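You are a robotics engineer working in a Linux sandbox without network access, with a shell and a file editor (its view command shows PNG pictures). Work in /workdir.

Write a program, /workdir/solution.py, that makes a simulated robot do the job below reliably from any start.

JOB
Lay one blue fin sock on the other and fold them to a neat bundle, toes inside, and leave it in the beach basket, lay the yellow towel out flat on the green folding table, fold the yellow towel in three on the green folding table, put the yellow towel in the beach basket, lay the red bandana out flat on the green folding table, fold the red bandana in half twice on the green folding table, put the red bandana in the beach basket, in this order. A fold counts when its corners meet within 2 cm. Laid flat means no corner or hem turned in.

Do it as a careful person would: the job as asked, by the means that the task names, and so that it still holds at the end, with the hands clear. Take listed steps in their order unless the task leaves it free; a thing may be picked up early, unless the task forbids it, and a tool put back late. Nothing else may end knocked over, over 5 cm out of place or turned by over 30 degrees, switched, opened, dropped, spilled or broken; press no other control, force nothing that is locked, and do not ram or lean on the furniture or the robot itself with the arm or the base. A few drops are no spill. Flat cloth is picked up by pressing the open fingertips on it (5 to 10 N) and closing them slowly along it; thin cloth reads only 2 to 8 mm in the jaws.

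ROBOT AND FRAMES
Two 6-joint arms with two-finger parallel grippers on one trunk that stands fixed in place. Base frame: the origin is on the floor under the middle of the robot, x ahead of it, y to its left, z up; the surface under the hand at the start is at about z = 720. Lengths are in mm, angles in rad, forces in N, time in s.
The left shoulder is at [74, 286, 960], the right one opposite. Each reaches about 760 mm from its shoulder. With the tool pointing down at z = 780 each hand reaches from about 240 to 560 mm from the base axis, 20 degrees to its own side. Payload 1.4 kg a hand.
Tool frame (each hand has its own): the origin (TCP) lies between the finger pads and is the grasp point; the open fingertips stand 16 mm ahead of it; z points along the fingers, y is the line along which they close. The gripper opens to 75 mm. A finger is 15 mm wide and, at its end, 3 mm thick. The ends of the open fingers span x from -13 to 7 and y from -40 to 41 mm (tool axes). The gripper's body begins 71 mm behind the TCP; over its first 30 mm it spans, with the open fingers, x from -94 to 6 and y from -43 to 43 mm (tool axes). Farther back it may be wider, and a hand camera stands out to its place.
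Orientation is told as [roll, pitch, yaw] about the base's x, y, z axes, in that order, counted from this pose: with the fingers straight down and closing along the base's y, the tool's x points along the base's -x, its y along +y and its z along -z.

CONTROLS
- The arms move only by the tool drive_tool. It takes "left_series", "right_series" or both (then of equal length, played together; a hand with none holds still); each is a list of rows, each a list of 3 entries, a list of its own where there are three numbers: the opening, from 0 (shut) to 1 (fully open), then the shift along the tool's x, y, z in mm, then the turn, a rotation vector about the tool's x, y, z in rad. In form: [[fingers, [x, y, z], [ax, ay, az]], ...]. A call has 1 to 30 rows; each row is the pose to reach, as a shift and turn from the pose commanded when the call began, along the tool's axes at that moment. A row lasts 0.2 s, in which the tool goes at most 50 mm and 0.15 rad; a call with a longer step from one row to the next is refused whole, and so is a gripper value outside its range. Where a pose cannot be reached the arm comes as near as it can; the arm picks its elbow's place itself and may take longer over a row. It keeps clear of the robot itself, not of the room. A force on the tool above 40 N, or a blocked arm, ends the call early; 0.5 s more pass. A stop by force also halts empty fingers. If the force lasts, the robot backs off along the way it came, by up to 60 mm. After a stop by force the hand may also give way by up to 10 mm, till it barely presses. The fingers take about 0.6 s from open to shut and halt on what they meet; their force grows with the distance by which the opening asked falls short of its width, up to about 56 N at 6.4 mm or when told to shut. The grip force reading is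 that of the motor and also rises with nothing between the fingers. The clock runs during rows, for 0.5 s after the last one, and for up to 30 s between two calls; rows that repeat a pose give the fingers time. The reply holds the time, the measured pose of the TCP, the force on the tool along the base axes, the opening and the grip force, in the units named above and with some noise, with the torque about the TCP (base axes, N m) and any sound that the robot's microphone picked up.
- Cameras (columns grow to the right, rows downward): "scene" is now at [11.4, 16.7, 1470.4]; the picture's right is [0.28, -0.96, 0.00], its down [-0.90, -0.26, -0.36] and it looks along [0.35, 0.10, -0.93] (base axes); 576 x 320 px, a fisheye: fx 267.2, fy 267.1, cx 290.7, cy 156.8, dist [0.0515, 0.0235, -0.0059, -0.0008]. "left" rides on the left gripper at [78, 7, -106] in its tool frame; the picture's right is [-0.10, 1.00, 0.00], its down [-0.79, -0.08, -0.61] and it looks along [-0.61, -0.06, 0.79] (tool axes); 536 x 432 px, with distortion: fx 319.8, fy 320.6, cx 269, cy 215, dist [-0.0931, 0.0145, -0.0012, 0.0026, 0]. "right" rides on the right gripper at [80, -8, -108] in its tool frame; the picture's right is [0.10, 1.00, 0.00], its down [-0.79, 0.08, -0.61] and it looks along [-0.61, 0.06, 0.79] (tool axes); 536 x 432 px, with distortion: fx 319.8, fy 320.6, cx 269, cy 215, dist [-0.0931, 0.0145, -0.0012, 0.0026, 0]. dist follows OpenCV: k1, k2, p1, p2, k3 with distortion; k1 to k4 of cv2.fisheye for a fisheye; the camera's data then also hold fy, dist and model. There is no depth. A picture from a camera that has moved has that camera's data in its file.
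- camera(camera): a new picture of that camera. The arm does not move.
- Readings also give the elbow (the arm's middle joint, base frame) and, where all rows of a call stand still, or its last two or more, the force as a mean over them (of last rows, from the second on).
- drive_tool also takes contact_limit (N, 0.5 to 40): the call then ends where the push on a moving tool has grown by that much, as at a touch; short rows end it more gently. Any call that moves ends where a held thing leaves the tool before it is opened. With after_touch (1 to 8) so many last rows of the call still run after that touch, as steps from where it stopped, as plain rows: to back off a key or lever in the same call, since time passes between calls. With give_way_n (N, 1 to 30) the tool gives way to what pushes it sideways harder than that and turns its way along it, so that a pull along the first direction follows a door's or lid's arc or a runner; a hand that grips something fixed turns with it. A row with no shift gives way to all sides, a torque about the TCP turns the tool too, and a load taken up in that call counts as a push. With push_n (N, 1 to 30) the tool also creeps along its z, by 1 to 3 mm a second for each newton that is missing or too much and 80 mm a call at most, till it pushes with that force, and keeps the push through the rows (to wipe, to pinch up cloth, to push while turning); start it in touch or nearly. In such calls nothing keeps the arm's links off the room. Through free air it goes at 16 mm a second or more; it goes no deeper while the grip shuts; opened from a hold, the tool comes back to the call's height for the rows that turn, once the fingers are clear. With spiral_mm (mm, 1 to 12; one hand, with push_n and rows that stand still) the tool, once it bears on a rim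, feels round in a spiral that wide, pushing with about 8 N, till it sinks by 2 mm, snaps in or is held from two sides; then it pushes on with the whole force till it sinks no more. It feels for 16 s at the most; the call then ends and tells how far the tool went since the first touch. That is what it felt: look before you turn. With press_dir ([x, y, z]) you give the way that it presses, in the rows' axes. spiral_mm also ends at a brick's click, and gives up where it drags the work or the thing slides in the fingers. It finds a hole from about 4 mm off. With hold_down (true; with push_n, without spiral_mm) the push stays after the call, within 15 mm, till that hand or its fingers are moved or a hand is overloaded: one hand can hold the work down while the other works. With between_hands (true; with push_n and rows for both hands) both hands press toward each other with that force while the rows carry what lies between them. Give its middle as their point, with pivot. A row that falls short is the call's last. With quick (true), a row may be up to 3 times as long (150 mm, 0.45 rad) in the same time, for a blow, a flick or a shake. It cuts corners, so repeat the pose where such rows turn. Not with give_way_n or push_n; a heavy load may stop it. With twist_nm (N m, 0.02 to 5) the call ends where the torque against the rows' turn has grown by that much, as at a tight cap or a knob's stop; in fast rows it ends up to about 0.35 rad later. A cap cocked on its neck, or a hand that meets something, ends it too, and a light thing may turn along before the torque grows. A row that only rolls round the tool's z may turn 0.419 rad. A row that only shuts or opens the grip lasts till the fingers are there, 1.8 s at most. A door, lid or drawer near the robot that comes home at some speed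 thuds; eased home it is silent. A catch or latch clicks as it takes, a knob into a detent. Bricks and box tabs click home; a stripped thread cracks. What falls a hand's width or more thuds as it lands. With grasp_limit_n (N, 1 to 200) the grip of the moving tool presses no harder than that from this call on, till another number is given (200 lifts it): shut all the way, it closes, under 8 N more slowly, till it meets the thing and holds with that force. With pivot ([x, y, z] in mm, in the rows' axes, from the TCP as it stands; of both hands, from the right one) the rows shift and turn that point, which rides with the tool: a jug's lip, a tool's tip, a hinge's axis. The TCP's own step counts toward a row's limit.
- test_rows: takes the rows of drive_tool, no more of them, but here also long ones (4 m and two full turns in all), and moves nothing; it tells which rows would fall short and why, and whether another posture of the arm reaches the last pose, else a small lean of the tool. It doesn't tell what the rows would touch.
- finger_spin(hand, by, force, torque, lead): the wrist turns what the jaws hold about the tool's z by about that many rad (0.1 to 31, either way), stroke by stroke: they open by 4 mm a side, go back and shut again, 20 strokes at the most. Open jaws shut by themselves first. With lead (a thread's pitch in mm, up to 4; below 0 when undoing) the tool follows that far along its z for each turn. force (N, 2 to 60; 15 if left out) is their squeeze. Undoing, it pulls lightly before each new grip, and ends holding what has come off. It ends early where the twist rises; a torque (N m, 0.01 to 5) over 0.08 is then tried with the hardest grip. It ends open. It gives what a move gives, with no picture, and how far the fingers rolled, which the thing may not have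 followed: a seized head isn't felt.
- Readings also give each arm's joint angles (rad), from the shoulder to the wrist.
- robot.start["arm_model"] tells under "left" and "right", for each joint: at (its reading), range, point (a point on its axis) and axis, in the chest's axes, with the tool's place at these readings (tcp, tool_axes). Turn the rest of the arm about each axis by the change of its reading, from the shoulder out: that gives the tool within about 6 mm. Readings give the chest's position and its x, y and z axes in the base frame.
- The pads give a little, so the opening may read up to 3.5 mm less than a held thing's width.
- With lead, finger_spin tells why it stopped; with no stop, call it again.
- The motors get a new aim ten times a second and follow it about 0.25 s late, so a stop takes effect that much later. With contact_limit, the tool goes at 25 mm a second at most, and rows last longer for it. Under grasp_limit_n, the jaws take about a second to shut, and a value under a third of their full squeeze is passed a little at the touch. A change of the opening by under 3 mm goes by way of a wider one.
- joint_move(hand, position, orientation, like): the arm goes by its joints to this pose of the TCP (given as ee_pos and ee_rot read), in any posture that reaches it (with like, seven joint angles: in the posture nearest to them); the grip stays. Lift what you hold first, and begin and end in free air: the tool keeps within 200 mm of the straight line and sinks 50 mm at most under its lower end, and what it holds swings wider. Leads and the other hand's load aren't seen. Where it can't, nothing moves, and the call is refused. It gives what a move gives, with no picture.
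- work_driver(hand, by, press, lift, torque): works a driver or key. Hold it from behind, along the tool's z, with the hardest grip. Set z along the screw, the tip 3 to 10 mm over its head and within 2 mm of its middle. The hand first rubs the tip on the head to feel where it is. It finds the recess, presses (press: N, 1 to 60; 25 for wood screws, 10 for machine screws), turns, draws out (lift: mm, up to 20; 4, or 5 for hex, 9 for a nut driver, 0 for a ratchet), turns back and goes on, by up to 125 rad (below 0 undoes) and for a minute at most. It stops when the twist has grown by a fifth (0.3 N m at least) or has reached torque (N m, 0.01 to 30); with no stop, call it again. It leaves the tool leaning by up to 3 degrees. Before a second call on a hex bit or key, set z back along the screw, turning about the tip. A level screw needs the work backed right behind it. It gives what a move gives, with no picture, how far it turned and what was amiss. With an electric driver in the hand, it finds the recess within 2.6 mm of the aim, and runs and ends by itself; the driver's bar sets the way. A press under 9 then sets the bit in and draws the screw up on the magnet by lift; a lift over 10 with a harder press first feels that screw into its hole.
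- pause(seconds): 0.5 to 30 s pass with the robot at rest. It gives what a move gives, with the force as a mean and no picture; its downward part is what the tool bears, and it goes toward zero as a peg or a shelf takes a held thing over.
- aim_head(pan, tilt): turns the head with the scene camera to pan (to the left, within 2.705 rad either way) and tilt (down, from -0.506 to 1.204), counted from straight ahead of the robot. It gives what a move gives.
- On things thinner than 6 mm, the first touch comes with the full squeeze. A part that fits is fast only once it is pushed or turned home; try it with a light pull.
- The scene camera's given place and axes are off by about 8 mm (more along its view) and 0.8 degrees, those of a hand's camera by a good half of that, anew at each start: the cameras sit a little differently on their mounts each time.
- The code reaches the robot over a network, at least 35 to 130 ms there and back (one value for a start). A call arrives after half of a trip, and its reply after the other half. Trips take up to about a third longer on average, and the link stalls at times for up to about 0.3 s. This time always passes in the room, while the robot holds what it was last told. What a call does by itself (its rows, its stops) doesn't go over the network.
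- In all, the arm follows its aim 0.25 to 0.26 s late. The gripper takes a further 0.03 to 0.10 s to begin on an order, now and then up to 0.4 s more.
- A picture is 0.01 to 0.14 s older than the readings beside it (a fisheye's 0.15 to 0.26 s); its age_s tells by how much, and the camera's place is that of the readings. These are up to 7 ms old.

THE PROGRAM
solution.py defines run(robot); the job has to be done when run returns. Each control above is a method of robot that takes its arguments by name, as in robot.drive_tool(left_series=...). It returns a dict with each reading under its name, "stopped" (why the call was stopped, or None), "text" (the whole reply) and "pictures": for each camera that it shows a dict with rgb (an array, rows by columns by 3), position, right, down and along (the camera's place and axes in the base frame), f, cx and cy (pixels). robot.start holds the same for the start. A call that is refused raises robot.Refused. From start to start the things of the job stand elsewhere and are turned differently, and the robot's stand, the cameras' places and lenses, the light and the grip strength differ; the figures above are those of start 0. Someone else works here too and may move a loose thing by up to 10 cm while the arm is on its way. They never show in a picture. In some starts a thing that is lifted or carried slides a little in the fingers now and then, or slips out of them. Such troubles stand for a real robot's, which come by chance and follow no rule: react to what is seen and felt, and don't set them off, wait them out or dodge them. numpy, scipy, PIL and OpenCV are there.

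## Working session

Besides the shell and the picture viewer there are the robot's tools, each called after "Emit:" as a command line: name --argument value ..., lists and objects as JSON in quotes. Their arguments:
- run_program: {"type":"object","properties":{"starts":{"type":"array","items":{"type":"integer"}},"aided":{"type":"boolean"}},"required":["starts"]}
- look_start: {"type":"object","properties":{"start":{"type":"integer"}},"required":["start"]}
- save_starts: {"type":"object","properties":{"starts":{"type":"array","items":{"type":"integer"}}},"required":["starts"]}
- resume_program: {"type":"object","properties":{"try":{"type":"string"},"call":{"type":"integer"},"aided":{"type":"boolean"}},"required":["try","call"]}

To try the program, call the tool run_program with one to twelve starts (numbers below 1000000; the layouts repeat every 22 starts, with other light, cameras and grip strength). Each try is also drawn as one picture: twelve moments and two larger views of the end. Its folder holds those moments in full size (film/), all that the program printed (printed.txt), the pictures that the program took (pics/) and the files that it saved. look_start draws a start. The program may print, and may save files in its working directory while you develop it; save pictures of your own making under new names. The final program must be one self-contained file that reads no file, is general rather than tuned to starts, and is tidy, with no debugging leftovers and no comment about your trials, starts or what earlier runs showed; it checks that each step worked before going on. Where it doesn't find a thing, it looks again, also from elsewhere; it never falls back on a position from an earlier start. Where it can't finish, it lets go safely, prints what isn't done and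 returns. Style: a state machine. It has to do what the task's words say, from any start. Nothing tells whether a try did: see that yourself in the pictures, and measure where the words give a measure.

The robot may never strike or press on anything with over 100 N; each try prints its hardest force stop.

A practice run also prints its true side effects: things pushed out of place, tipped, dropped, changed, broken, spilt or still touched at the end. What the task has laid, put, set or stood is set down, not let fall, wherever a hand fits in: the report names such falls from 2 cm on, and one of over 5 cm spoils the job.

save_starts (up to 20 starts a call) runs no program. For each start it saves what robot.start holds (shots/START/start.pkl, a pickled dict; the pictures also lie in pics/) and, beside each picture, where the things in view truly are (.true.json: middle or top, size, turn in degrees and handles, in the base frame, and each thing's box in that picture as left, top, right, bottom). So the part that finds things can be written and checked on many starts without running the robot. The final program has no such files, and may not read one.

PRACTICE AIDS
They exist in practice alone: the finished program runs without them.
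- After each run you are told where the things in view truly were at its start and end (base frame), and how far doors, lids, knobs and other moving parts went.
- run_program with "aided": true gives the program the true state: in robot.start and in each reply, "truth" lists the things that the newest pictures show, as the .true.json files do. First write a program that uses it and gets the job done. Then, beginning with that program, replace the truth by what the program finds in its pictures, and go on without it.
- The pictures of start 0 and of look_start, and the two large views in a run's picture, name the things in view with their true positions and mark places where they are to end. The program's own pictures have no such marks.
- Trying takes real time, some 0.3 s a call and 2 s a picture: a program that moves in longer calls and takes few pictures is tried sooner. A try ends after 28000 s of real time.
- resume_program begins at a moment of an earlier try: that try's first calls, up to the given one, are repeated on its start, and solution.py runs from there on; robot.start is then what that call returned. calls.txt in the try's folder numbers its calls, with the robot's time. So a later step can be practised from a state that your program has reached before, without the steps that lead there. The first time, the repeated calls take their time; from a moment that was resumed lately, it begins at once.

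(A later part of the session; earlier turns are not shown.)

View /workdir/tmp/a.png

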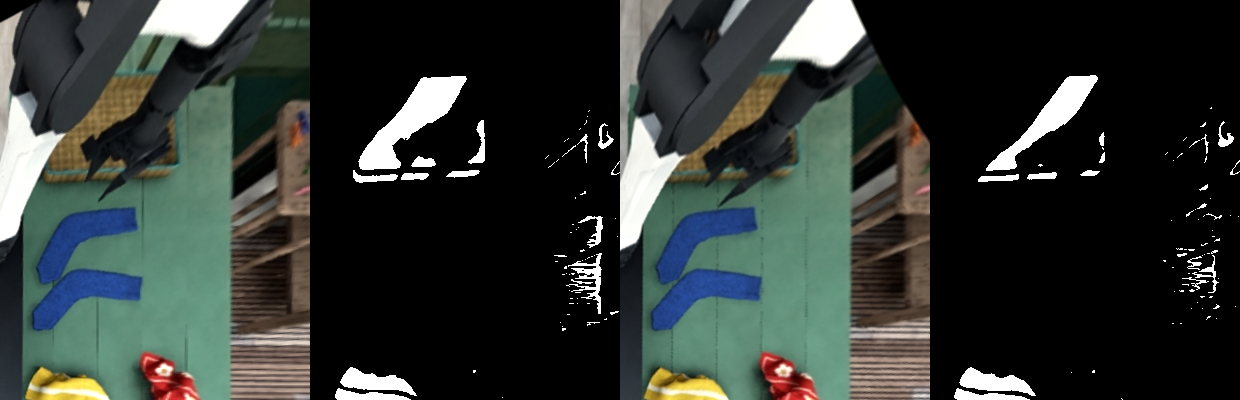

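```bash
cd /workdir && cat src/c_rig.py src/l_job.py src/g_cloth.py
```

```text
# ---------------------------------------------------------------- the robot

ROW_TIME = 0.2
HEAD_TILT = 1.1
EMPTY = 0.35


class Slid(Setback):
    """A move was stopped because some cloth left the fingers, though they still hold some."""


def true_frame(hand, joints, errors):
    """The TCP and tool axes of an arm with these errors: six joint offsets (mrad), a base shift (mm)."""
    chain, axes = arm_frames(hand, joints + errors[:6] / 1000)
    return chain[4] + errors[6:], axes


class Arm:
    """What is known of one arm: its command, its readings and its calibration."""

    def __init__(self, hand, reply):
        self.hand = hand
        self.errors = np.zeros(9)
        self.anchored = False
        self.read(reply)
        self.resync()

    def read(self, reply):
        q = np.array(reply[self.hand + "_joint angles"], float)[[0, 1, 3, 4, 5, 6]]
        q[4] = math.pi / 2 - q[4]
        self.joints = q * np.where([1, 0, 0, 0, 1, 1], -SIDE[self.hand], 1.0)
        self.width = float(reply[self.hand + "_width"])
        self.force = np.array(reply[self.hand + "_force"], float)

    def frame(self):
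        """The true TCP and tool axes, as far as they are known."""
        return true_frame(self.hand, self.joints, self.errors)

    def tip(self):
        tcp, axes = self.frame()
        return tcp + axes @ TCP_TO_TIP

    def holds(self):
        return self.pose[GAP] < 1 and self.width > EMPTY

    def resync(self, gap=None):
        """Takes the measured pose for the commanded one."""
        chain, axes = arm_frames(self.hand, self.joints)
        self.sent = chain[4], axes
        self.pose = np.array([*self.tip(), *tool_angles(self.frame()[1]), self.width if gap is None else gap])
        self.pose[YAW] = self.joints[0] + wrap(self.pose[YAW] - self.joints[0])

    def joints_for(self, pose):
        return solve_arm(self.hand, pose - np.r_[self.errors[6:], np.zeros(4)])[0] - self.errors[:6] / 1000

    def command_for(self, pose):
        """The TCP and tool axes to command so that the hand truly takes this pose."""
        chain, axes = arm_frames(self.hand, self.joints_for(pose))
        return chain[4], axes

    def leaned_into_reach(self, pose):
        """The pose, turned and tilted as little as is needed to keep the arm off its limits."""
        pose, twist = altered(pose), self.joints_for(pose)[5]
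        pose[YAW] += twist - np.clip(twist, -2.0, 2.0)
        for change in sorted(np.arange(-0.6, 1.2, 0.02), key=abs):
            trial = leaned(self.hand, pose, change)
            q = self.joints_for(trial)
            if q[2] > ELBOW_CRANK + 0.3 and abs(q[3]) < 1.5 and plate_gap(self.hand, q) > 8:
                return trial
        raise Setback(f"the {self.hand} arm cannot reach {np.round(pose[:3])}")

    def row_for(self, pose):
        (origin, start), (tcp, axes) = self.sent, self.command_for(pose)
        return [float(np.clip(pose[GAP], 0.0, JAW) / JAW), (start.T @ (tcp - origin)).tolist(),
                Rotation.from_matrix(start.T @ axes).as_rotvec().tolist()]


def hand_view(view, hand, joints, errors, mount):
    """A hand camera's view, put where an arm with these errors really holds it."""
    (read, read_axes), (true, true_axes) = arm_frames(hand, joints), true_frame(hand, joints, errors)
    view = view.remounted(mount)
    turn = true_axes @ read_axes.T
    view.origin, view.axes = true + turn @ (view.origin - read[4]), turn @ view.axes
    return view


class Rig:
    """Moves the arms by poses of the base frame and takes calibrated pictures."""

    def __init__(self, robot):
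        self.robot = robot
        self.arms = {hand: Arm(hand, robot.start) for hand in HANDS}
        self.mounts = {name: np.zeros(6) for name in ("scene",) + HANDS}
        self.table_colours = {name: np.array([90.0, 132.0, 112.0]) for name in self.mounts}
        self.pan, self.clashes = None, 0

    def pose(self, hand):
        return self.arms[hand].pose.copy()

    def read(self, reply):
        for arm in self.arms.values():
            arm.read(reply)
        return reply

    def wait(self, seconds):
        self.read(self.robot.pause(seconds=seconds))

    def move(self, paths, speed=210.0, turn_rate=0.6, quick=False):
        """Takes the hands through their lists of poses together, starting and stopping gently."""
        if any(path is None or any(pose is None for pose in path) for path in paths.values()):
            raise Setback("a part of the way is out of reach")
        paths = {hand: np.atleast_2d(np.array(path, float)) for hand, path in paths.items()}
        legs = max(len(path) for path in paths.values())
        paths = {hand: np.vstack([self.pose(hand), path] + [path[-1]] * (legs - len(path)))
                 for hand, path in paths.items()}
        steps = np.array([np.diff(path, axis=0) for path in paths.values()])
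        spans = np.maximum.reduce([np.linalg.norm(steps[..., :3], axis=-1) / speed,
                                   np.linalg.norm(steps[..., YAW:GAP], axis=-1) / turn_rate,
                                   abs(steps[..., GAP]) / min(speed, 110.0)]).max(0)
        clock = np.r_[0, np.cumsum(np.maximum(spans, 1e-3))]
        count = math.ceil(clock[-1] / ROW_TIME)
        limit = 3.0 if quick else 1.0
        while True:
            pace = np.r_[0.5, np.ones(count - 1), 0.5] if count > 1 else np.ones(1)
            times = clock[-1] * np.cumsum(pace) / pace.sum()
            poses = {hand: [self.arms[hand].leaned_into_reach(np.array([np.interp(t, clock, c) for c in path.T]))
                            for t in times] for hand, path in paths.items()}
            excess = max(max(self.step_sizes(hand, poses[hand])) for hand in poses) / limit
            if excess < 1:
                break
            if count > 150:
                raise Setback("the way is not smooth enough to follow")
            count = math.ceil(count * min(excess, 1.5))
        for part in np.array_split(np.arange(len(times)), math.ceil(len(times) / 30)):
            try:
                self.play({hand: [poses[hand][i] for i in part] for hand in poses}, quick)
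            except Slid:
                lags = sum(dist(np.array(poses[hand])[part, :3], self.pose(hand)[:3]) for hand in poses)
                rest = {hand: poses[hand][part[lags.argmin()]:] for hand in poses}
                return self.move(rest, speed, turn_rate, quick)

    def sweep(self, paths):
        """Takes the hands swiftly through their poses, one to a row wherever a row goes so far."""
        steps = np.max([self.step_sizes(hand, path) for hand, path in paths.items()], axis=0)
        marks = np.concatenate([i + np.linspace(0, 1, math.ceil(step / 2.95) + 1)[1:] for i, step in enumerate(steps)])
        note("sweep", steps, level=2)  # dbg
        self.play({hand: list(np.transpose([np.interp(marks, range(len(path) + 1), column)
                                            for column in np.vstack([self.pose(hand), path]).T]))
                   for hand, path in paths.items()}, quick=True)

    def step_sizes(self, hand, poses):
        """The steps to and between these poses, as shares of what one row may take."""
        arm = self.arms[hand]
        frames = [arm.sent] + [arm.command_for(pose) for pose in poses]
        return [max(dist(a[0], b[0]) / 49.0, np.linalg.norm(cv2.Rodrigues(a[1].T @ b[1])[0]) / 0.14)
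                for a, b in zip(frames, frames[1:])]

    def play(self, poses, quick=False):
        rows = {hand + "_series": [self.arms[hand].row_for(pose) for pose in poses[hand]] for hand in poses}
        try:
            reply = self.read(self.robot.drive_tool(**rows, **({"quick": True} if quick else {})))
        except self.robot.Refused as refusal:
            raise Setback(f"a move was refused: {refusal}") from None
        trouble = reply["stopped"] or ("out of reach" if "out of reach" in reply["text"] else None)
        for hand, path in poses.items():
            arm = self.arms[hand]
            arm.pose, arm.sent = path[-1], arm.command_for(path[-1])
            if trouble:
                arm.resync(path[-1][GAP])
                arm.anchored = False
            note("   ", hand[0], np.round(path[-1], 2), "off", np.round(arm.tip() - path[-1][:3]), "F", arm.force, "w", arm.width, level=2)  # dbg
        self.clashes += "the other arm" in reply["text"]
        if trouble and "left the tool" in trouble and all(self.arms[hand].holds() for hand in poses):
            raise Slid("the cloth slid in the fingers")
        arrived = all(dist(self.arms[hand].tip(), path[-1][:3]) < 28 for hand, path in poses.items())
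        if trouble and not (arrived and ("blocked" in trouble or "out of reach" in trouble)):
            raise Setback(f"a move fell short: {trouble}")

    def anchor(self, hand):
        """Commands the present pose outright, since rows only ever count from the last command."""
        arm = self.arms[hand]
        if not arm.anchored:
            tcp, axes = arm.sent
            angles = Rotation.from_matrix(axes @ FINGERS_DOWN).as_euler("xyz")
            try:
                self.read(self.robot.joint_move(hand=hand, position=tcp.tolist(), orientation=angles.tolist()))
                arm.anchored = True
            except self.robot.Refused:
                arm.resync(arm.pose[GAP])
            note("anchor", hand, arm.anchored, arm.tip() - arm.pose[:3])  # dbg

    def snapshot(self, camera):
        """A picture with the camera's place as the robot tells it."""
        view = View(self.robot.camera(camera=camera)["pictures"][camera])
        self.table_colours[camera] = view.balance(self.table_colours[camera])
        return view

    def look_from_head(self, pan=0.0):
        if pan != self.pan:
            self.read(self.robot.aim_head(pan=pan, tilt=HEAD_TILT))
            self.pan = pan
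        self.wait(0.5)
        view = self.snapshot("scene").remounted(self.mounts["scene"])
        layer = np.zeros(view.hidden.shape, np.uint8)
        for hand, arm in self.arms.items():
            balls = arm_balls(hand, arm.joints + arm.errors[:6] / 1000) + np.r_[arm.errors[6:], 0]
            balls[:2, 3] += arm.width / 2
            for ball, (u, v) in zip(balls, view.pixels(balls[:, :3])):
                radius = 1.15 * view.focal[0] * min(ball[3], 46) / dist(ball[:3], view.origin)
                cv2.circle(layer, (int(u), int(v)), int(radius), 1, -1)
        front = np.linspace([PLATE_FRONT + 4, -412, 895], [PLATE_FRONT + 4, 412, 895], 12)
        plate = view.pixels(np.vstack([front, front[::-1] - [200, 0, 0]]))
        cv2.fillPoly(layer, [plate[plate[:, 0] > -1e3].astype(np.int32)], 1)
        view.hidden = layer > 0
        return view

    def look_from_hand(self, hand):
        arm = self.arms[hand]
        view = hand_view(self.snapshot(hand), hand, arm.joints, arm.errors, self.mounts[hand])
        view.hidden = gripper_mask(view, *arm.frame(), arm.width)
        return view


def gripper_mask(view, tcp, axes, width):
    """The pixels of a hand camera's picture that show its own gripper."""
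    layer = np.zeros(view.hidden.shape, np.uint8)
    finger = np.array([[9, -2, 18], [9, 6, 18], [-14, -2, 16], [-14, 12, 8], [-75, -2, -70],
                       [-75, 42, -70], [-12, 42, -70], [-12, -2, -70]], float)
    solids = [(finger + [0, width / 2, 0]) * [1, side, 1] for side in (-1, 1)]
    solids.append(np.array(list(itertools.product((-96, 6), (-56, 56), (-62, -75))), float))
    for solid in solids:
        corners = view.pixels(tcp + solid @ axes.T)
        cv2.fillConvexPoly(layer, cv2.convexHull(corners[corners[:, 0] > -1e3].astype(np.int32)), 1)
    plain = np.any([coloured(view.image, name) for name in ("green", "blue", "yellow", "red")], axis=0)
    plain = grown(shrunk(plain | (view.image.min(-1) > 0.95), 2), 2)
    return grown((grown(layer, 14) & ~plain) | shrunk(layer, 35), 2)
# ---------------------------------------------------------------- the job

class State:
    """A step of the job: what looks and acts, how often it may, and which step to go back to if its start is spoilt."""

    def __init__(self, name, act, turns, back=None):
        self.name, self.act, self.turns, self.back = name, act, turns, back or name


def sheet_states(sheet, folds):
    name = sheet.fabric.name
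    lay_out = f"lay the {name} out flat"
    return [State(lay_out, sheet.lay_out, 40),
            *(State(f"fold the {name} {how}", functools.partial(sheet.fold, i), 20, lay_out) for i, how in enumerate(folds)),
            State(f"put the {name} in the basket", sheet.stow, 10, lay_out)]


def job_states(bench):
    socks, towel, bandana = SockHandler(bench), TowelHandler(bench), BandanaHandler(bench)
    return [State("find the table and the basket", bench.set_up, 3),
            State("lay one sock on the other", socks.stack, 10),
            State("fold the toes in", lambda: socks.fold(0), 6),
            State("fold the cuffs over", lambda: socks.fold(1), 6),
            State("put the socks in the basket", socks.stow, 4),
            State("check the socks in the basket", socks.check_stowed, 4, "put the socks in the basket"),
            State("make room for the towel", bandana.make_room, 6),
            *sheet_states(towel, ["in three"]),
            *sheet_states(bandana, ["in half", "in half again"])]


def attempt(action):
    """Tells what an action tells, or None after a setback."""
    try:
        return action()
    except Setback as setback:
        print(f"Setback: {setback}")
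        note("SETBACK", setback)  # dbg
        return None


def work_through(bench, states):
    """Runs the state machine, and returns the states that it did not get through."""
    names, index = [state.name for state in states], 0
    while index < len(states) and states[index].turns:
        state = states[index]
        state.turns -= 1
        outcome = attempt(state.act)
        if outcome != AGAIN: note("STATE", state.name, {0: "DONE", 2: "UNDONE", None: "setback"}[outcome])  # dbg
        if outcome is None:
            attempt(bench.let_go)
        elif outcome == DONE:
            index += 1
        elif outcome == UNDONE:
            index = names.index(state.back)
    return names[index:]


def run(robot):
    bench = Bench(Rig(robot))
    left = work_through(bench, job_states(bench))
    attempt(bench.park)
    print("Not done: " + "; ".join(left) if left else "The job is done.")
# ---------------------------------------------------------------- towel and bandana: seeing

class Crease:
    """One fold of a cloth.

    It runs turned by so much from the fold before, and is made toward this heading, the cloth's middle lying at x.
    The cloth lies in so many layers before, and has this size along and across afterward.
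    """

    def __init__(self, turn, toward, x, layers, size):
        self.turn, self.toward, self.x, self.layers, self.size = turn, toward, x, layers, size


class Fabric:
    """A kind of cloth: its colour, thickness and size, how deep a pinch must go at a corner, and its folds."""

    def __init__(self, name, colour, thickness, sides, bite, creases=()):
        self.name, self.colour, self.thickness, self.sides, self.bite = name, colour, thickness, sides, bite
        self.creases = creases


SOCKS = Fabric("sock", "blue", 5.0, (85.0, 390.0), 40.0)
TOWEL = Fabric("towel", "yellow", 5.0, (295.0, 497.0), 38.0, (Crease(math.pi, math.pi, 490.0, 1, (170.0, 300.0)),))
BANDANA = Fabric("bandana", "red", 2.0, (416.0, 416.0), 33.0,
                 (Crease(0.0, 0.0, 478.0, 1, (210.0, 418.0)), Crease(math.pi / 2, math.pi, 430.0, 2, (210.0, 210.0))))


class Quad:
    """A flat or folded cloth as a four-sided shape, told along that one of its axes which lies nearest to a hint.

    Its corners run counter-clockwise from the back right one, and are fitted to the straight sides that meet there.
    """

    def __init__(self, patch, hint, bite=0.0):
        box = Rect.around(patch.outline)
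        self.patch, self.way = patch, max([*box.axes, *-box.axes], key=lambda axis: axis @ hint)
        points = np.roll(box.corners(), -np.argmin(box.corners() @ (self.way + perp(self.way))), 0)
        self.corners = [HemCorner(points[i], unit([points[i - 1] - points[i], points[i - 3] - points[i]]), bite) for i in range(4)]
        for corner in self.corners:
            point = corner.sighted([patch])
            corner.point = (corner.point if point is None else point) + 4 * corner.inward
        self.points = np.array([corner.point for corner in self.corners])
        self.sides = dist(self.points, np.roll(self.points, -1, 0))

    def excess(self, size):
        """By how much each side is longer than in a rectangle of this size, along and across."""
        return self.sides - np.tile(size, 2)

    def matches(self, size):
        """Whether the shape is what a neat fold to this size leaves."""
        excess = self.excess(size)
        return excess.min() > -22 and excess[::2].max() < 13 and excess[1::2].max() < 18 and self.nicks().max() < 24

    def nicks(self):
        """How far the cloth stays back from each corner."""
        return np.array([((self.patch.outline - corner.point) @ corner.inward).min() for corner in self.corners])

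    def dent(self):
        """How far the sides sink in between the corners."""
        ring = self.patch.outline[self.patch.real & (dist(self.patch.outline[:, None], self.points).min(1) > 45)]
        inward = perp(unit(np.roll(self.points, -1, 0) - self.points))
        return ((ring[:, None] - self.points) * inward).sum(-1).min(1).max(initial=0.0)


class Hold:
    """A place on a cloth's outline to pick it up by, and how much it is worth: most at a corner of its own."""

    def __init__(self, index, spot, worth):
        self.index, self.spot, self.point, self.worth = index, spot, spot.point, worth


class Sheet:
    """A cloth as it lies: which parts of its outline are its own hems and corners rather than folds."""

    def __init__(self, patch, fabric):
        self.patch, self.fabric = patch, fabric
        image = patch.chart.image
        self.pale = image.min(-1) / (image.max(-1) + 0.05)
        hems = self.beside_border() if fabric is BANDANA else self.square_to_stripes()
        self.hems = ndimage.uniform_filter1d(hems, 7, mode="wrap")
        self.tree = cKDTree(patch.outline)
        self.corners = [(corner, self.freedom(corner)) for corner in patch.corners()]

    def inside(self, layer, depths):
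        """A layer's values at these depths inside each point of the outline."""
        patch = self.patch
        normals = unit(ndimage.gaussian_filter1d(patch.normals, 3, axis=0, mode="wrap"))
        cells = patch.chart.cells(patch.outline[:, None] - normals[:, None] * np.asarray(depths)[:, None])
        return ndimage.map_coordinates(layer, [cells[..., 1], cells[..., 0]], order=1)

    def beside_border(self):
        pale = self.inside(self.pale, np.arange(5.0, 33.0))
        ridge = (pale[:, 7:-7] - np.maximum(pale[:, :-14], pale[:, 14:])).max(1)
        return np.clip((ndimage.uniform_filter1d(ridge, 7, mode="wrap") - 0.05) / 0.1, 0, 1)

    def square_to_stripes(self):
        patch, step = self.patch, self.patch.chart.step
        rows, cols = np.gradient(cv2.GaussianBlur(self.pale, (0, 0), 2 / step), step)
        slope = (cols + 1j * rows) * shrunk(patch.mask, 9 / step)
        grain = slope**4 / (abs(slope)**2 + 1e-9)
        real, imag, power = (self.inside(cv2.GaussianBlur(np.float32(layer), (0, 0), 22 / step), [25.0])[:, 0]
                             for layer in (grain.real, grain.imag, abs(grain)))
        normals = unit(ndimage.gaussian_filter1d(patch.normals, 4, axis=0, mode="wrap")) @ [1, 1j]
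        agreement = ((real + 1j * imag) / normals**4).real / (power + 1e-5)
        return np.clip((agreement - 0.35) / 0.4, 0, 1)

    def freedom(self, corner):
        """How sure it is that this is one of the cloth's own corners, lying free."""
        index = self.tree.query(corner.point)[1]
        legs = [self.hems[(index + way * np.arange(10, 26)) % len(self.hems)].mean() for way in (1, -1)]
        return float(corner.squareness()**0.4 * (0.1 + 0.9 * min(legs))**0.7 * (0.2 + 0.8 * max(legs)))

    def holds(self):
        patch, bite = self.patch, self.fabric.bite
        found = [Hold(self.tree.query(corner.point)[1], Spot(corner.point, corner.inward, bite, pointed=True), 0.2 + freedom)
                 for corner, freedom in self.corners]
        bend = (np.roll(patch.normals, 8, 0) * np.roll(patch.normals, -8, 0)).sum(1)
        for i in range(0, len(patch.outline), 8):
            if patch.real[i] and bend[i] > 0.75 and all(dist(c.point, patch.outline[i]) > 30 for c, _ in self.corners):
                inward = -patch.normals.take(range(i - 5, i + 6), 0, mode="wrap").mean(0)
                found.append(Hold(i, Spot(patch.outline[i], inward, bite - 3), 0.1 + 0.35 * self.hems[i]))
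        return found

    def hem_between(self, first, second):
        """How sure it is that one and the same hem runs between two places of the outline."""
        ring, count = self.patch.outline, len(self.hems)
        if (second - first) % count > count / 2:
            first, second = second, first
        run = np.arange(first, first + (second - first) % count + 1) % count
        detour = len(run) * Patch.SPACING / dist(ring[first], ring[second])
        return self.hems[run[8:-8]].mean()**2 * np.clip((1.16 - detour) / 0.1, 0, 1)

    def openness(self):
        return self.patch.area / math.prod(self.fabric.sides)

    def promise(self, a, b):
        """How open the cloth is likely to hang from these two holds."""
        span, short, long = dist(a.point, b.point), *self.fabric.sides
        if span < 170:
            return 0.0
        hem = self.hem_between(a.index, b.index)
        reach = np.clip((span / short - 0.35) / 0.5, 0, 1) * min(span / long, 1.0)**(0.7 * (1 - hem))
        return a.worth * b.worth * reach * (0.5 if span > 1.06 * long else 0.7 + 2.5 * hem)

    def quad(self):
        """The cloth's shape, told along its longer axis and away from the robot."""
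        box = Rect.around(self.patch.outline)
        axis = box.axes[int(box.size[1] > box.size[0] + 80)]
        return Quad(self.patch, axis * math.copysign(1.0, axis[0]), self.fabric.bite)

    def flaws(self):
        """By how many mm the cloth's sides, and its corners, fail to lie as in a full rectangle."""
        quad = self.quad()
        note("FLAT", quad.excess(self.fabric.sides[::-1]).round(), quad.nicks().round(), quad.dent(), true_state(self.fabric.colour, quad.points))  # dbg
        return max(abs(quad.excess(self.fabric.sides[::-1])).max() - 14, quad.dent() - 11), quad.nicks().max() - 11
```

```bash
cd /workdir && cat src/i_spread.py
```

```text
# ---------------------------------------------------------------- handling cloth

HANG_HEIGHT = 620.0
SWING_MIDDLE = 456.0
OVERTURN = 1.06
SMOOTH_SLIDE = 5200.0
# How much deeper each try of a pinch goes, and how far the hand rolls onto its outer finger for it.
PINCH_TRIES = ((0.0, 0.04), (8.0, 0.09), (18.0, 0.0))
LAYER_TRIES = ((3.0, 0.05), (6.0, 0.07), (12.0, 0.04), (6.0, 0.09), (14.0, 0.07))


def trailing(length, run):
    """(way gone, height) of a hand that lays a hanging cloth so that its end trails behind and does not tuck under."""
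    lead = min(150.0, 0.35 * run)
    return [(0.0, length + 20), (0.3 * lead, length - 15), (lead, length - 0.5 * lead),
            ((lead + run) / 2, 0.42 * (length - 0.5 * lead)), (run - 25, 22.0), (run, 6.0)]


def on_far_side(left, right):
    """Whether the cloth lies on the robot's side of these two spots."""
    return (left.inward + right.inward) @ perp(unit(left.point - right.point)) > 0.5


def rumpling(cells, flow, first, second):
    """How much two hands at these places push and shear, rather than pull, a cloth whose cells are to go these ways."""
    offsets = cells - np.array([first, second])[:, None]
    ahead, aside = (offsets * flow).sum(-1), (offsets * perp(flow)).sum(-1)
    load = abs(aside.mean(1)).max() / (dist(first, second) + 1)
    return (0.5 + load) * (np.clip(ahead, 0, None)**2 + 0.4 * aside**2).min(0).mean()


class Handler:
    """Finds, takes and carries one kind of cloth."""

    def __init__(self, bench, fabric):
        self.bench, self.rig, self.fabric = bench, bench.rig, fabric
        self.chart = None

    def find(self):
        """The patches of this cloth on the table, largest first, from a view that shows them whole if any does."""
        bench, views = self.bench, []
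        for wide, pan in ((False, 0.0), (True, 0.0), (True, 0.5), (True, -0.5)):
            bench.park(wide=wide)
            chart = bench.overview(pan)
            patches = chart.patches(self.fabric.colour, 3000, bench.on_table(chart))
            views.append((min((patch.real.mean() for patch in patches), default=-1.0), patches))
            if views[-1][0] > 0.97:
                break
        patches = max(views, key=lambda view: view[0])[1]
        if not patches:
            raise Setback(f"the {self.fabric.name} is not in view")
        self.chart = patches[0].chart
        return patches

    def handiest(self, grips):
        if not grips:
            raise Setback(f"the {self.fabric.name} lies out of reach")
        return min(grips, key=lambda grip: grip.cost)

    def closer(self, hand, spot):
        """The spot as the hand's own camera sees it."""
        chart = self.bench.close_look(hand, spot.point)
        point = spot.sighted(chart.patches(self.fabric.colour, 600, self.bench.off_weave(chart)))
        if point is None:
            raise Setback(f"the {self.fabric.name} is not where it was seen")
        note("closer", hand, spot.point, point - spot.point, level=2)  # dbg
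        show("close", chart, [], [point], self.fabric.colour)  # dbg
        return spot.shifted(point - spot.point)

    def left_behind(self, hand):
        """Whether a layer of cloth, with its white border, shows beyond the corner that this hand has lifted."""
        view, arm = self.rig.look_from_hand(hand), self.rig.arms[hand]
        below = view.on_plane(view.pixels(arm.tip()), TABLE_Z)[0]
        chart = Chart(view, below - 110, below + 110, 1.0)
        cloth, beyond = chart.mask(self.fabric.colour), (chart.grid - below) @ unit(np.cross(arm.frame()[1][:, 0], arm.tip() - view.origin)[:2])
        beyond *= -np.sign(beyond[cloth].sum())
        border = (chart.mask("white") & ~grown(chart.mask("green"), 4) & (chart.image[..., 1] > 0.75 * chart.image[..., 0])
                  & (dist(chart.grid, below) > 25))
        note("  behind", hand, (beyond[cloth] > 27).sum(), (beyond[border] > 10).sum(), np.sort(dist(own(self.fabric.colour), arm.tip()))[:2].round())  # dbg
        return (beyond[cloth] > 27).sum() >= 20 and (beyond[border] > 10).sum() >= 15

    def take(self, grips, steady=0.0, layered=False, dip=0.0, pad=0.0):
        """Pinches the spots and lifts them a little; tells how far inside each spot the cloth is held.

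        With steady, the inner finger keeps still, so that the rest of the cloth stays in place.
        With layered, the pinch is repeated until it has the lowest layer too.
        The pad is how much thicker than one layer all that lies under the fingers is.
        """
        bench, rig = self.bench, self.rig
        bench.travel({hand: altered(grip.pose, height=HOVER + pad, gap=70) for hand, grip in grips.items()})
        spots, bites = {hand: grip.spot for hand, grip in grips.items()}, {}
        for deeper, roll in LAYER_TRIES if layered else PINCH_TRIES:
            spots = {hand: self.closer(hand, spot) for hand, spot in spots.items()}
            poses = {hand: spot.pose(grips[hand].pose, deeper, dip + roll) for hand, spot in spots.items()}
            halves = {hand: pose[GAP] / 2 * spots[hand].closing(pose) for hand, pose in poses.items()}
            bites.update({hand: (spot.depth + deeper) * spot.inward for hand, spot in spots.items()})
            bench.pinch(poses, self.fabric.thickness + pad, {hand: steady * half for hand, half in halves.items()})
            w0 = {h: rig.arms[h].width for h in spots}  # dbg
            lifted = {hand: altered(pose, pose[:2] + (steady + 0.3 * layered) * halves[hand], 45 if layered else 14 + pad, gap=0)
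                      for hand, pose in poses.items()}
            try:
                rig.move(lifted, speed=110)
            except Setback:
                rig.move(lifted, speed=110)
            note("PINCH", self.fabric.name, deeper, roll, [(poses[h][:2].round(), round(wrap(heading(perp(grips[h].spot.inward)) - poses[h][YAW], math.pi), 2), round(poses[h][TILT], 2), w0[h], rig.arms[h].width, nearest(self.fabric.colour, rig.arms[h].tip())) for h in spots])  # dbg
            partial = [hand for hand in spots if layered and rig.arms[hand].holds() and self.left_behind(hand)]
            if partial:
                shots(rig, partial)  # dbg
                rig.move({hand: altered(lifted[hand], poses[hand][:2] + halves[hand], 9 + self.fabric.thickness)
                          for hand in partial}, speed=110)
                bench.smooth_out({hand: -spots[hand].inward for hand in partial})
            spots = {hand: spot for hand, spot in spots.items() if not rig.arms[hand].holds()}
            if not spots:
                return bites
            rig.move({hand: altered(poses[hand], height=HOVER + pad, gap=70) for hand in spots})
        raise Setback(f"the pinch missed the {self.fabric.name}")

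    def check_held(self, hands):
        if not all(self.rig.arms[hand].holds() for hand in hands):
            raise Setback(f"the {self.fabric.name} slipped out of the fingers")

    def hanging_length(self, hands):
        """How far the cloth reaches down from the hands."""
        x, y, z = np.mean([self.rig.arms[hand].tip() for hand in hands], axis=0)
        view = self.rig.look_from_head()
        ys, zs = np.meshgrid(y + np.arange(-260, 260, 4.0), np.arange(z, TABLE_Z, -4.0))
        where = view.pixels(np.stack([np.full_like(ys, x), ys, zs], -1)).astype(np.float32)
        cloth = shrunk(coloured(cv2.remap(view.image, where, None, cv2.INTER_LINEAR), self.fabric.colour), 1)
        parts = pieces(grown(cloth, 4), 300)
        if not parts:
            raise Setback(f"the {self.fabric.name} does not hang from the hands")
        return z - zs[parts[0] & cloth].min() + 4


class SheetHandler(Handler):
    """Lays out the towel or the bandana, and slides it about on the table."""

    def __init__(self, bench, fabric):
        super().__init__(bench, fabric)
        self.released, self.known, self.shunned = [], [], []
        self.diagonal, self.opened = False, False
        self.slides, self.touch_ups, self.leeway = 0, 0, 0.0
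        self.way = direction(0.0)
        self.chance = np.random.default_rng(0)

    def look(self):
        sheet = Sheet(self.find()[0], self.fabric)
        show(self.fabric.name, sheet.patch.chart, [], [sheet.patch.outline[sheet.hems > 0.5][::4] + 8 * sheet.patch.normals[sheet.hems > 0.5][::4], [c.point for c, f in sheet.corners if f > 0.5]], self.fabric.colour)  # dbg
        return sheet

    def both(self, steps, **pace):
        """Takes both hands through a list of wishes."""
        self.rig.move(clear_path(steps, {hand: self.rig.pose(hand) for hand in HANDS}), **pace)

    def trail(self, grip, worth):
        """Hangs the cloth from one hand and draws it out across the table, so that a corner comes last."""
        rig, hand, middle = self.rig, grip.hand, self.bench.middle
        self.take({hand: grip})
        held = rig.pose(hand)
        rig.move({hand: [altered(held, height=HOVER), poise(hand, [max(held[X], 300), held[Y]], 260, held[YAW]),
                         poise(hand, (480, middle), HANG_HEIGHT)]})
        length = min(self.hanging_length([hand]), math.hypot(*self.fabric.sides) - 15)
        start, end = np.array([500, middle - 210 * SIDE[hand]]), np.array([330, middle + 250 * SIDE[hand]])
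        note("length", length, lowest(self.fabric.colour, rig), level=2)  # dbg
        path = [poise(hand, start + along * unit(end - start), height)
                for along, height in trailing(length, dist(start, end))]
        rig.move({hand: path[:4]}, speed=380, turn_rate=1.6, quick=True)
        rig.move({hand: path[4:]}, speed=170)
        self.bench.release([hand])
        self.remember([(end, worth)], diagonal=False)
        self.known.append((end + length * unit(start - end), 0.7))

    def remember(self, places, diagonal):
        """Notes where the hands let go, what those holds were worth, and whether they were opposite corners."""
        self.released, self.diagonal = [place for place, _ in places], diagonal
        self.known = [(place, 1.7 if diagonal else worth) for place, worth in places]
        self.shunned, self.slides, self.touch_ups = [], 0, 0

    def laying_finish(self, left, right):
        """Where two hands hold the cloth up abreast, and by how much they turn for that.

        An open cloth is not taken by its far side if it is too long to be laid outward.
        """
        swing = wrap(math.pi / 2 - heading(left.point - right.point))
        lengthwise = dist(left.point, right.point) < 0.7 * self.fabric.sides[1]
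        if abs(swing) > 1.2 or self.opened and lengthwise and on_far_side(left, right):
            return []
        return [(self.aloft() + [0, SIDE[hand] * dist(left.point, right.point) / 2],
                 swing + wrap(-heading(spot.inward) - swing, math.pi)) for hand, spot in zip(HANDS, (left, right))]

    def aloft(self):
        return np.array([450.0, self.bench.middle])

    def abreast(self, grips, x, height, span):
        """The wishes of two hands that hold the cloth up square to the robot."""
        return {hand: (np.array([x, self.bench.middle + SIDE[hand] * span / 2]), height,
                       grip.pose[YAW] + grip.turn,
                       np.array([max(0.0, height - 40) / 430, -SIDE[hand] * np.clip((340 - span) / 300, 0, 0.5)]))
                for hand, grip in grips.items()}

    def plan_hoist(self, grips):
        left, right = (grips[hand].pose[:2] for hand in HANDS)
        centre, span, swing = (left + right) / 2, dist(left, right), wrap(math.pi / 2 - heading(left - right))
        steps = [{hand: (centre + share * (self.aloft() - centre) + turned(grip.pose[:2] - centre, share * swing) * (1 - 20 / span),
                         height, grip.pose[YAW] + share * grip.turn, (1 - share) * lean_of(grip.pose))
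                  for hand, grip in grips.items()}
                 for share, height in ((0.0, HOVER), (0.12, 150), (0.3, 270), (0.55, 370), (0.8, 460), (1.0, 530))]
        steps[-1] = self.abreast(grips, self.aloft()[0], 530, span - 20)
        hoist = clear_path(steps, {hand: grip.pose for hand, grip in grips.items()})
        clear_path([self.abreast(grips, x, height, span - 20) for x, height in ((670, 450), (460, 220), (self.bench.near + 40, 8))],
                   {hand: hoist[hand][-1] for hand in HANDS})
        return hoist

    def tauten(self, grips):
        """Draws the hands apart till the cloth holds them back, and tells how far apart they then are."""
        rig = self.rig
        span = dist(*(rig.pose(hand)[:2] for hand in HANDS))
        for asked in np.arange(span + 20, 1.06 * math.hypot(*self.fabric.sides), 18):
            self.both([self.abreast(grips, self.aloft()[0], 530, asked)])
            self.check_held(HANDS)
            span = dist(*(arm.tip() for arm in rig.arms.values()))
            if asked - span > 13:
                break
        return span

    def swing_out(self, grips, span, length, away):
        """Swings the hanging cloth out and draws it back, so that its hem lands trailing; with away, the other way round."""
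        def at(x, height, slack=12.0):
            return self.abreast(grips, 2 * SWING_MIDDLE - x if away else x, height, span - slack)

        end, high = np.clip(640 - length, self.bench.near + 62, 310), min(length + 40, 540)
        self.both([at(440, max(0.75 * high, self.rig.pose("left")[Z] - TABLE_Z - 20)), at(360, high)],
                  speed=330, turn_rate=1.0, quick=True)
        marks = [(440, high), (570, high), (670, high), (620, high - 25)]
        marks += list(zip((535, 460, 390), np.linspace(high - 25, max(0.2 * length, length - 270), 4)[1:]))
        self.rig.sweep(clear_path([at(*mark) for mark in marks], {hand: self.rig.pose(hand) for hand in HANDS}))
        self.both([at(end + 45, 25, 3.0), at(end, 8.0, 3.0)], speed=160)
        self.check_held(HANDS)

    def spread(self, grips, hoist, worths):
        """Hangs the cloth taut between both hands and lays it out, again if its loose corners do not land free.

        A hem that was taken on the far side is laid down there again, since it would else land turned over.
        """
        rig, bench = self.rig, self.bench
        self.take(grips)
        rig.move(hoist, turn_rate=0.7)
        span = self.tauten(grips)
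        length, tries = self.hanging_length(HANDS), 1
        note("taut", span, [(rig.arms[h].width, nearest(self.fabric.colour, rig.arms[h].tip())) for h in HANDS], "length", length, lowest(self.fabric.colour, rig), "flip", [int(g.spot.inward @ perp(grips["right"].spot.point - grips["left"].spot.point) < 0) for g in grips.values()], [round(rig.pose(h)[YAW], 1) for h in HANDS])  # dbg
        for held, hanging in (self.fabric.sides, self.fabric.sides[::-1]):
            if 0.8 * held < span < 1.04 * held and length > 0.8 * hanging:
                length, tries = min(length, hanging - 10), 3
        away = tries > 1 and length < 440 and on_far_side(grips["left"].spot, grips["right"].spot)
        for attempt in range(tries):
            self.swing_out(grips, span, length, away)
            if attempt + 1 < tries:
                chart = bench.overview()
                sheets = [Sheet(patch, self.fabric) for patch in chart.patches(self.fabric.colour, 3000, bench.on_table(chart))]
                note("  lay", [round(f, 2) for c, f in sheets[0].corners]); show("held", chart, [], [], self.fabric.colour)  # dbg
                if sum(freedom > 0.5 for sheet in sheets for _, freedom in sheet.corners) >= 2:
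                    break
        self.remember([(rig.pose(hand)[:2], worths[grip.spot]) for hand, grip in grips.items()],
                      span > 0.92 * math.hypot(*self.fabric.sides))
        across = {hand: perp(direction(rig.pose(hand)[YAW])) for hand in HANDS}
        bench.smooth_out({hand: way * np.sign(way @ [1 if away else -1, SIDE[hand]]) for hand, way in across.items()}, sweep=30)

    def room_from_others(self):
        """How far each cell of the last chart lies from the other sheet."""
        other = self.chart.mask("red" if self.fabric is TOWEL else "yellow") & self.bench.on_table(self.chart)
        return self.chart.depth(~grown(shrunk(other, 4), 4))

    def rated_holds(self, sheet):
        """The sheet's holds, their worth amended by what the last handling showed."""
        room = self.room_from_others()
        holds = [hold for hold in sheet.holds() if self.bench.basket.inside(hold.point) < -45 and self.chart.at(room, hold.point) > 45]
        points = [hold for hold in holds if hold.spot.pointed]
        for place, worth in self.known:
            hold = min(points, key=lambda hold: dist(hold.point, place), default=None)
            if hold and dist(hold.point, place) < 90:
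                hold.worth = max(hold.worth, 0.6 * worth)
        for hold in holds:
            hold.worth *= 0.4**sum(dist(hold.point, place) < 45 for place in self.shunned)
        return holds

    def ranked_pairs(self, sheet, holds):
        pairs = []
        for pair in itertools.combinations(holds, 2):
            again = sum(any(dist(hold.point, place) < 65 for place in self.released) for hold in pair)
            novelty = (0.1, 1.0, 0.1) if self.diagonal else (1.0, 1.0, 0.4)
            pairs.append((sheet.promise(*pair) * self.chance.uniform(0.85, 1.15) * novelty[again], pair))
        least = 0.04 if self.released else 0.5
        return sorted((pair for pair in pairs if pair[0] > least), key=lambda pair: -pair[0])[:40]

    def plan_spread(self, first, second):
        for grips in itertools.islice(two_hand_grips(first, second, self.laying_finish), 3):
            try:
                return grips, self.plan_hoist(grips)
            except Setback:
                continue
        return None

    def improve(self, sheet):
        """Picks the cloth up by its most promising holds and lays it out anew, or first turns them to the hands."""
        holds = self.rated_holds(sheet)
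        pairs = self.ranked_pairs(sheet, holds)
        options = [(promise, pair, False) for promise, pair in pairs]
        if self.slides < 5 and sheet.openness() > 0.4:
            options += [(0.55 * promise, pair, True) for promise, pair in pairs[:4]]
        for promise, pair, slid in sorted(options, key=lambda option: -option[0]):
            spots = [hold.spot for hold in pair]
            if slid and self.present(sheet.patch, spots):
                return
            plan = None if slid else self.plan_spread(*spots)
            if plan:
                note("pair", promise, pairs[0][0], [round(float(h.worth), 2) for h in pair], [np.r_[g.pose[:2].round(), g.pose[3:5], g.turn] for g in plan[0].values()])  # dbg
                self.shunned += [hold.point for hold in pair]
                self.spread(*plan, {hold.spot: hold.worth for hold in pair})
                return
        for hold in sorted(holds, key=lambda hold: -hold.worth):
            grip = one_hand_grip(hold.spot)
            if grip:
                note("single", hold.worth, grip.hand, grip.pose[[0, 1, 3, 4]])  # dbg
                self.shunned.append(hold.point)
                self.trail(grip, hold.worth)
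                return
        raise Setback(f"the {self.fabric.name} lies out of reach")

    def draw_out(self, quad):
        """Presses on a corner beside a slack side and draws it outward."""
        slack = np.minimum(quad.excess(self.fabric.sides[::-1]), 0.0) - 3
        pulls = [(corner, slack[[i - 1, i]] @ corner.sides) for i, corner in enumerate(quad.corners)]
        for corner, pull in sorted(pulls, key=lambda entry: -dist(entry[1], 0))[:2]:
            grip = one_hand_grip(Bulk(corner.point + 50 * corner.inward, perp(corner.inward), math.pi, gap=30.0))
            end = grip and poise(grip.hand, grip.pose[:2] + pull, 0.0, grip.pose[YAW], lean_of(grip.pose))
            if end is not None and corner.point[0] + pull[0] > self.bench.near + 5:
                note("smooth", grip.hand, corner.point, pull)  # dbg
                self.bench.slide({grip.hand: [grip.pose, altered(end, gap=30.0)]}, self.fabric.thickness)
                return True
        return False

    def lay_out(self):
        """Touches the cloth up if it only has a wrinkle, else lays it anew, or finds it flat."""
        sheet = self.look()
        self.opened = sheet.openness() > 0.7
        if sheet.openness() > 0.8:
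            quad, (warp, nick) = sheet.quad(), sheet.flaws()
            if warp < 0 and nick < self.leeway:
                self.way, self.slides = quad.way, 0
                return DONE
            self.leeway += 0.7 * (warp < 0)
            hem_turned = (quad.excess(self.fabric.sides[::-1]).reshape(2, 2) < -27).all(0).any()
            if warp < 25 and nick < self.leeway and not hem_turned and self.touch_ups < 4 and self.draw_out(quad):
                self.touch_ups += 1
                return AGAIN
        self.improve(sheet)
        return AGAIN

    def make_room(self):
        """Moves the heap of this cloth a step further out of the working space and off the way to the basket."""
        bench, heap = self.bench, self.find()[0]
        space, entry = Rect((480.0, bench.middle), 0.0, (800.0, 540.0)), bench.by_basket(100, -170)

        def clearance(points):
            return np.minimum(-space.inside(points), off_line(points, space.centre + [50, 0], entry) - 135)

        if (clearance(heap.cells()) < 0).mean() < 0.04 + 0.2 * bool(self.shunned):
            self.shunned = []
            return DONE
        places = self.chart.grid[::8, ::8].reshape(-1, 2)
        places = places[places[:, 0] > bench.near + 55]
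        free = np.minimum.reduce([self.chart.at(self.room_from_others(), places), bench.table.inside(places), -bench.basket.inside(places)])
        places = places[free > 90]
        room = (np.minimum(clearance(places), 130) + 0.3 * np.minimum(-space.inside(places), 170)
                + 0.2 * free[free > 90] - 0.05 * dist(places, heap.centre))
        reached = {hand: (abs(dist(places, ARM_BASE[hand]) - 410) < 180) & (places @ [1, SIDE[hand] / 4] > 275) for hand in HANDS}
        aim = places[np.argmax(np.where(reached["left"] | reached["right"], room, -math.inf))]
        inner = self.chart.grid[self.chart.depth(heap.mask) > 20][::23]
        for hand in sorted(HANDS, key=lambda hand: dist(places[reached[hand]], aim).min(initial=math.inf)):
            grips = (one_hand_grip(Bulk(point, (1, 0), math.pi), [hand]) for point in inner[np.argsort(dist(inner, heap.centre))])
            grip = next((grip for grip in grips if grip), None)
            if grip:
                own, room = places[reached[hand]], room[reached[hand]]
                end = own[dist(own, aim).argmin()]
                self.shift_heap(grip, own[np.argmax(room - 3 * abs(dist(own, end) - 90))], end)
                self.shunned = [end]
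                return AGAIN
        raise Setback(f"the {self.fabric.name} lies out of reach")

    def shift_heap(self, grip, start, end, pad=8.0):
        """Lifts the cloth and lowers it into a heap that reaches from start to end."""
        hand = grip.hand
        note("shift", hand, grip.pose[:2], start, end)  # dbg
        self.take({hand: grip}, pad=pad)
        held = self.rig.pose(hand)
        marks = [(held[:2], 120), (0.7 * held[:2] + 0.3 * start, 400), (start, 480), (start, 260), (end, 110), (end, 35)]
        self.rig.move({hand: [poise(hand, place, height, outward(hand, place) + held[YAW] - outward(hand, held))
                              for place, height in marks]})
        self.bench.release([hand], gap=45)

    # -- sliding

    def present(self, patch, spots):
        """Slides the cloth toward where both hands can take these two spots, if there is such a place."""
        first, second = (spot.point for spot in spots)
        abreast = wrap(math.pi / 2 - heading(first - second), math.pi)
        for turn in (abreast, abreast - math.copysign(math.pi, abreast)):
            ring, between = (turned(points - patch.centre, turn) for points in (patch.outline, (first + second) / 2))
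            nearest_x = np.clip(600 - np.ptp(ring[:, 0]), self.bench.near + 50, 290)
            goal = np.array([nearest_x - ring[:, 0].min(), self.bench.middle - between[1]])
            if ((abs(turn) > 0.2 or dist(goal, patch.centre) > 25)
                    and self.plan_spread(*(spot.carried(patch.centre, goal, turn) for spot in spots))):
                self.slides += 1
                self.slide(patch, goal, np.clip(turn, -1.6, 1.6))
                return True
        return False

    def course(self, patch, goal, turn):
        """The places and turns of the cloth's centre on its way to the goal, giving the basket a berth."""
        marks, aside = [(patch.centre, 0.0)], unit(self.bench.by_basket(0, 1) - self.bench.basket.centre)
        for done in np.linspace(0, 1, 9)[1:]:
            place = patch.centre + done * (goal - patch.centre)
            overlap = self.bench.basket.inside(place + turned(patch.outline - patch.centre, done * turn)).max()
            marks.append((place - max(0.0, overlap + 15) * aside, done * turn))
        return marks

    def plan_slide(self, patch, course):
        """The least rumpling with which two hands can press on the cloth and take it along, and their paths, if any."""
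        chart, (goal, turn) = patch.chart, course[-1]
        cells, inner = (chart.grid[mask] - patch.centre for mask in (patch.mask, chart.depth(patch.mask) > 40))
        if not len(inner):
            return math.inf, None
        rays = [direction(angle) for angle in np.arange(0, 2 * math.pi, math.pi / 8)]
        arms = np.unique([share * inner[np.argmax(inner @ ray - narrow * abs(inner @ perp(ray)))] // 8 * 8 + 4
                          for ray in rays for share, narrow in ((1.0, 0.0), (1.0, 3.0), (0.7, 3.0))], axis=0)
        options = []
        for hand in HANDS:
            paths = [(arm, [poise(hand, place + turned(arm, angle), self.fabric.thickness / 2, angle - turn / 2)
                            for place, angle in course]) for arm in arms]
            options.append([(arm, path, np.array([pose_balls(hand, pose) for pose in path])) for arm, path in paths
                            if all(pose is not None and dist(lean_of(pose), 0) < 0.75 for pose in path)])
        flow = unit(turned(goal - patch.centre, -turn / 4) + turn * perp(cells[::37]))
        rated = [(rumpling(cells[::37], flow, left[0], right[0]), left, right) for left, right in itertools.product(*options)]
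        for rumple, left, right in sorted(rated, key=lambda option: option[0]):
            if balls_gap(left[2], right[2]).min() > ARMS_APART + 8 * self.rig.clashes:
                return rumple, {hand: [altered(pose, gap=55) for pose in option[1]] for hand, option in zip(HANDS, (left, right))}
        return math.inf, None

    def slide(self, patch, goal, turn):
        """Slides the lying cloth under the fingertips toward the goal, as far as it goes smoothly in one stroke."""
        best = (math.inf, None, None)
        for shift, twist, toll in ((1.0, 1.0, 1.0), (1.0, 0.55, 1.15), (0.5, 0.55, 1.25), (0.5, 0.3, 1.6), (1.0, 0.0, 4.0)):
            if best[0] > SMOOTH_SLIDE * toll:
                course = self.course(patch, patch.centre + shift * (goal - patch.centre), OVERTURN * twist * turn)
                rumple, paths = self.plan_slide(patch, course)
                note("  rumple", shift, twist, rumple, level=2)  # dbg
                best = min(best, (toll * max(rumple, SMOOTH_SLIDE), course, paths), key=lambda option: option[0])
        _, course, paths = best
        if not paths:
            raise Setback(f"the {self.fabric.name} cannot be slid from where it lies")
        goal, turn = course[-1][0], course[-1][1] / OVERTURN
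        note("slide", patch.centre, goal, turn, round(best[0]), [np.r_[p[0][:2], p[-1][:2]].round() for p in paths.values()])  # dbg
        self.bench.slide(paths, self.fabric.thickness)
        self.rig.clashes = 0

        def moved(place):
            return goal + turned(place - patch.centre, turn)

        self.released, self.shunned = list(map(moved, self.released)), list(map(moved, self.shunned))
        self.known = [(moved(place), worth) for place, worth in self.known]
        self.way = turned(self.way, turn)
```

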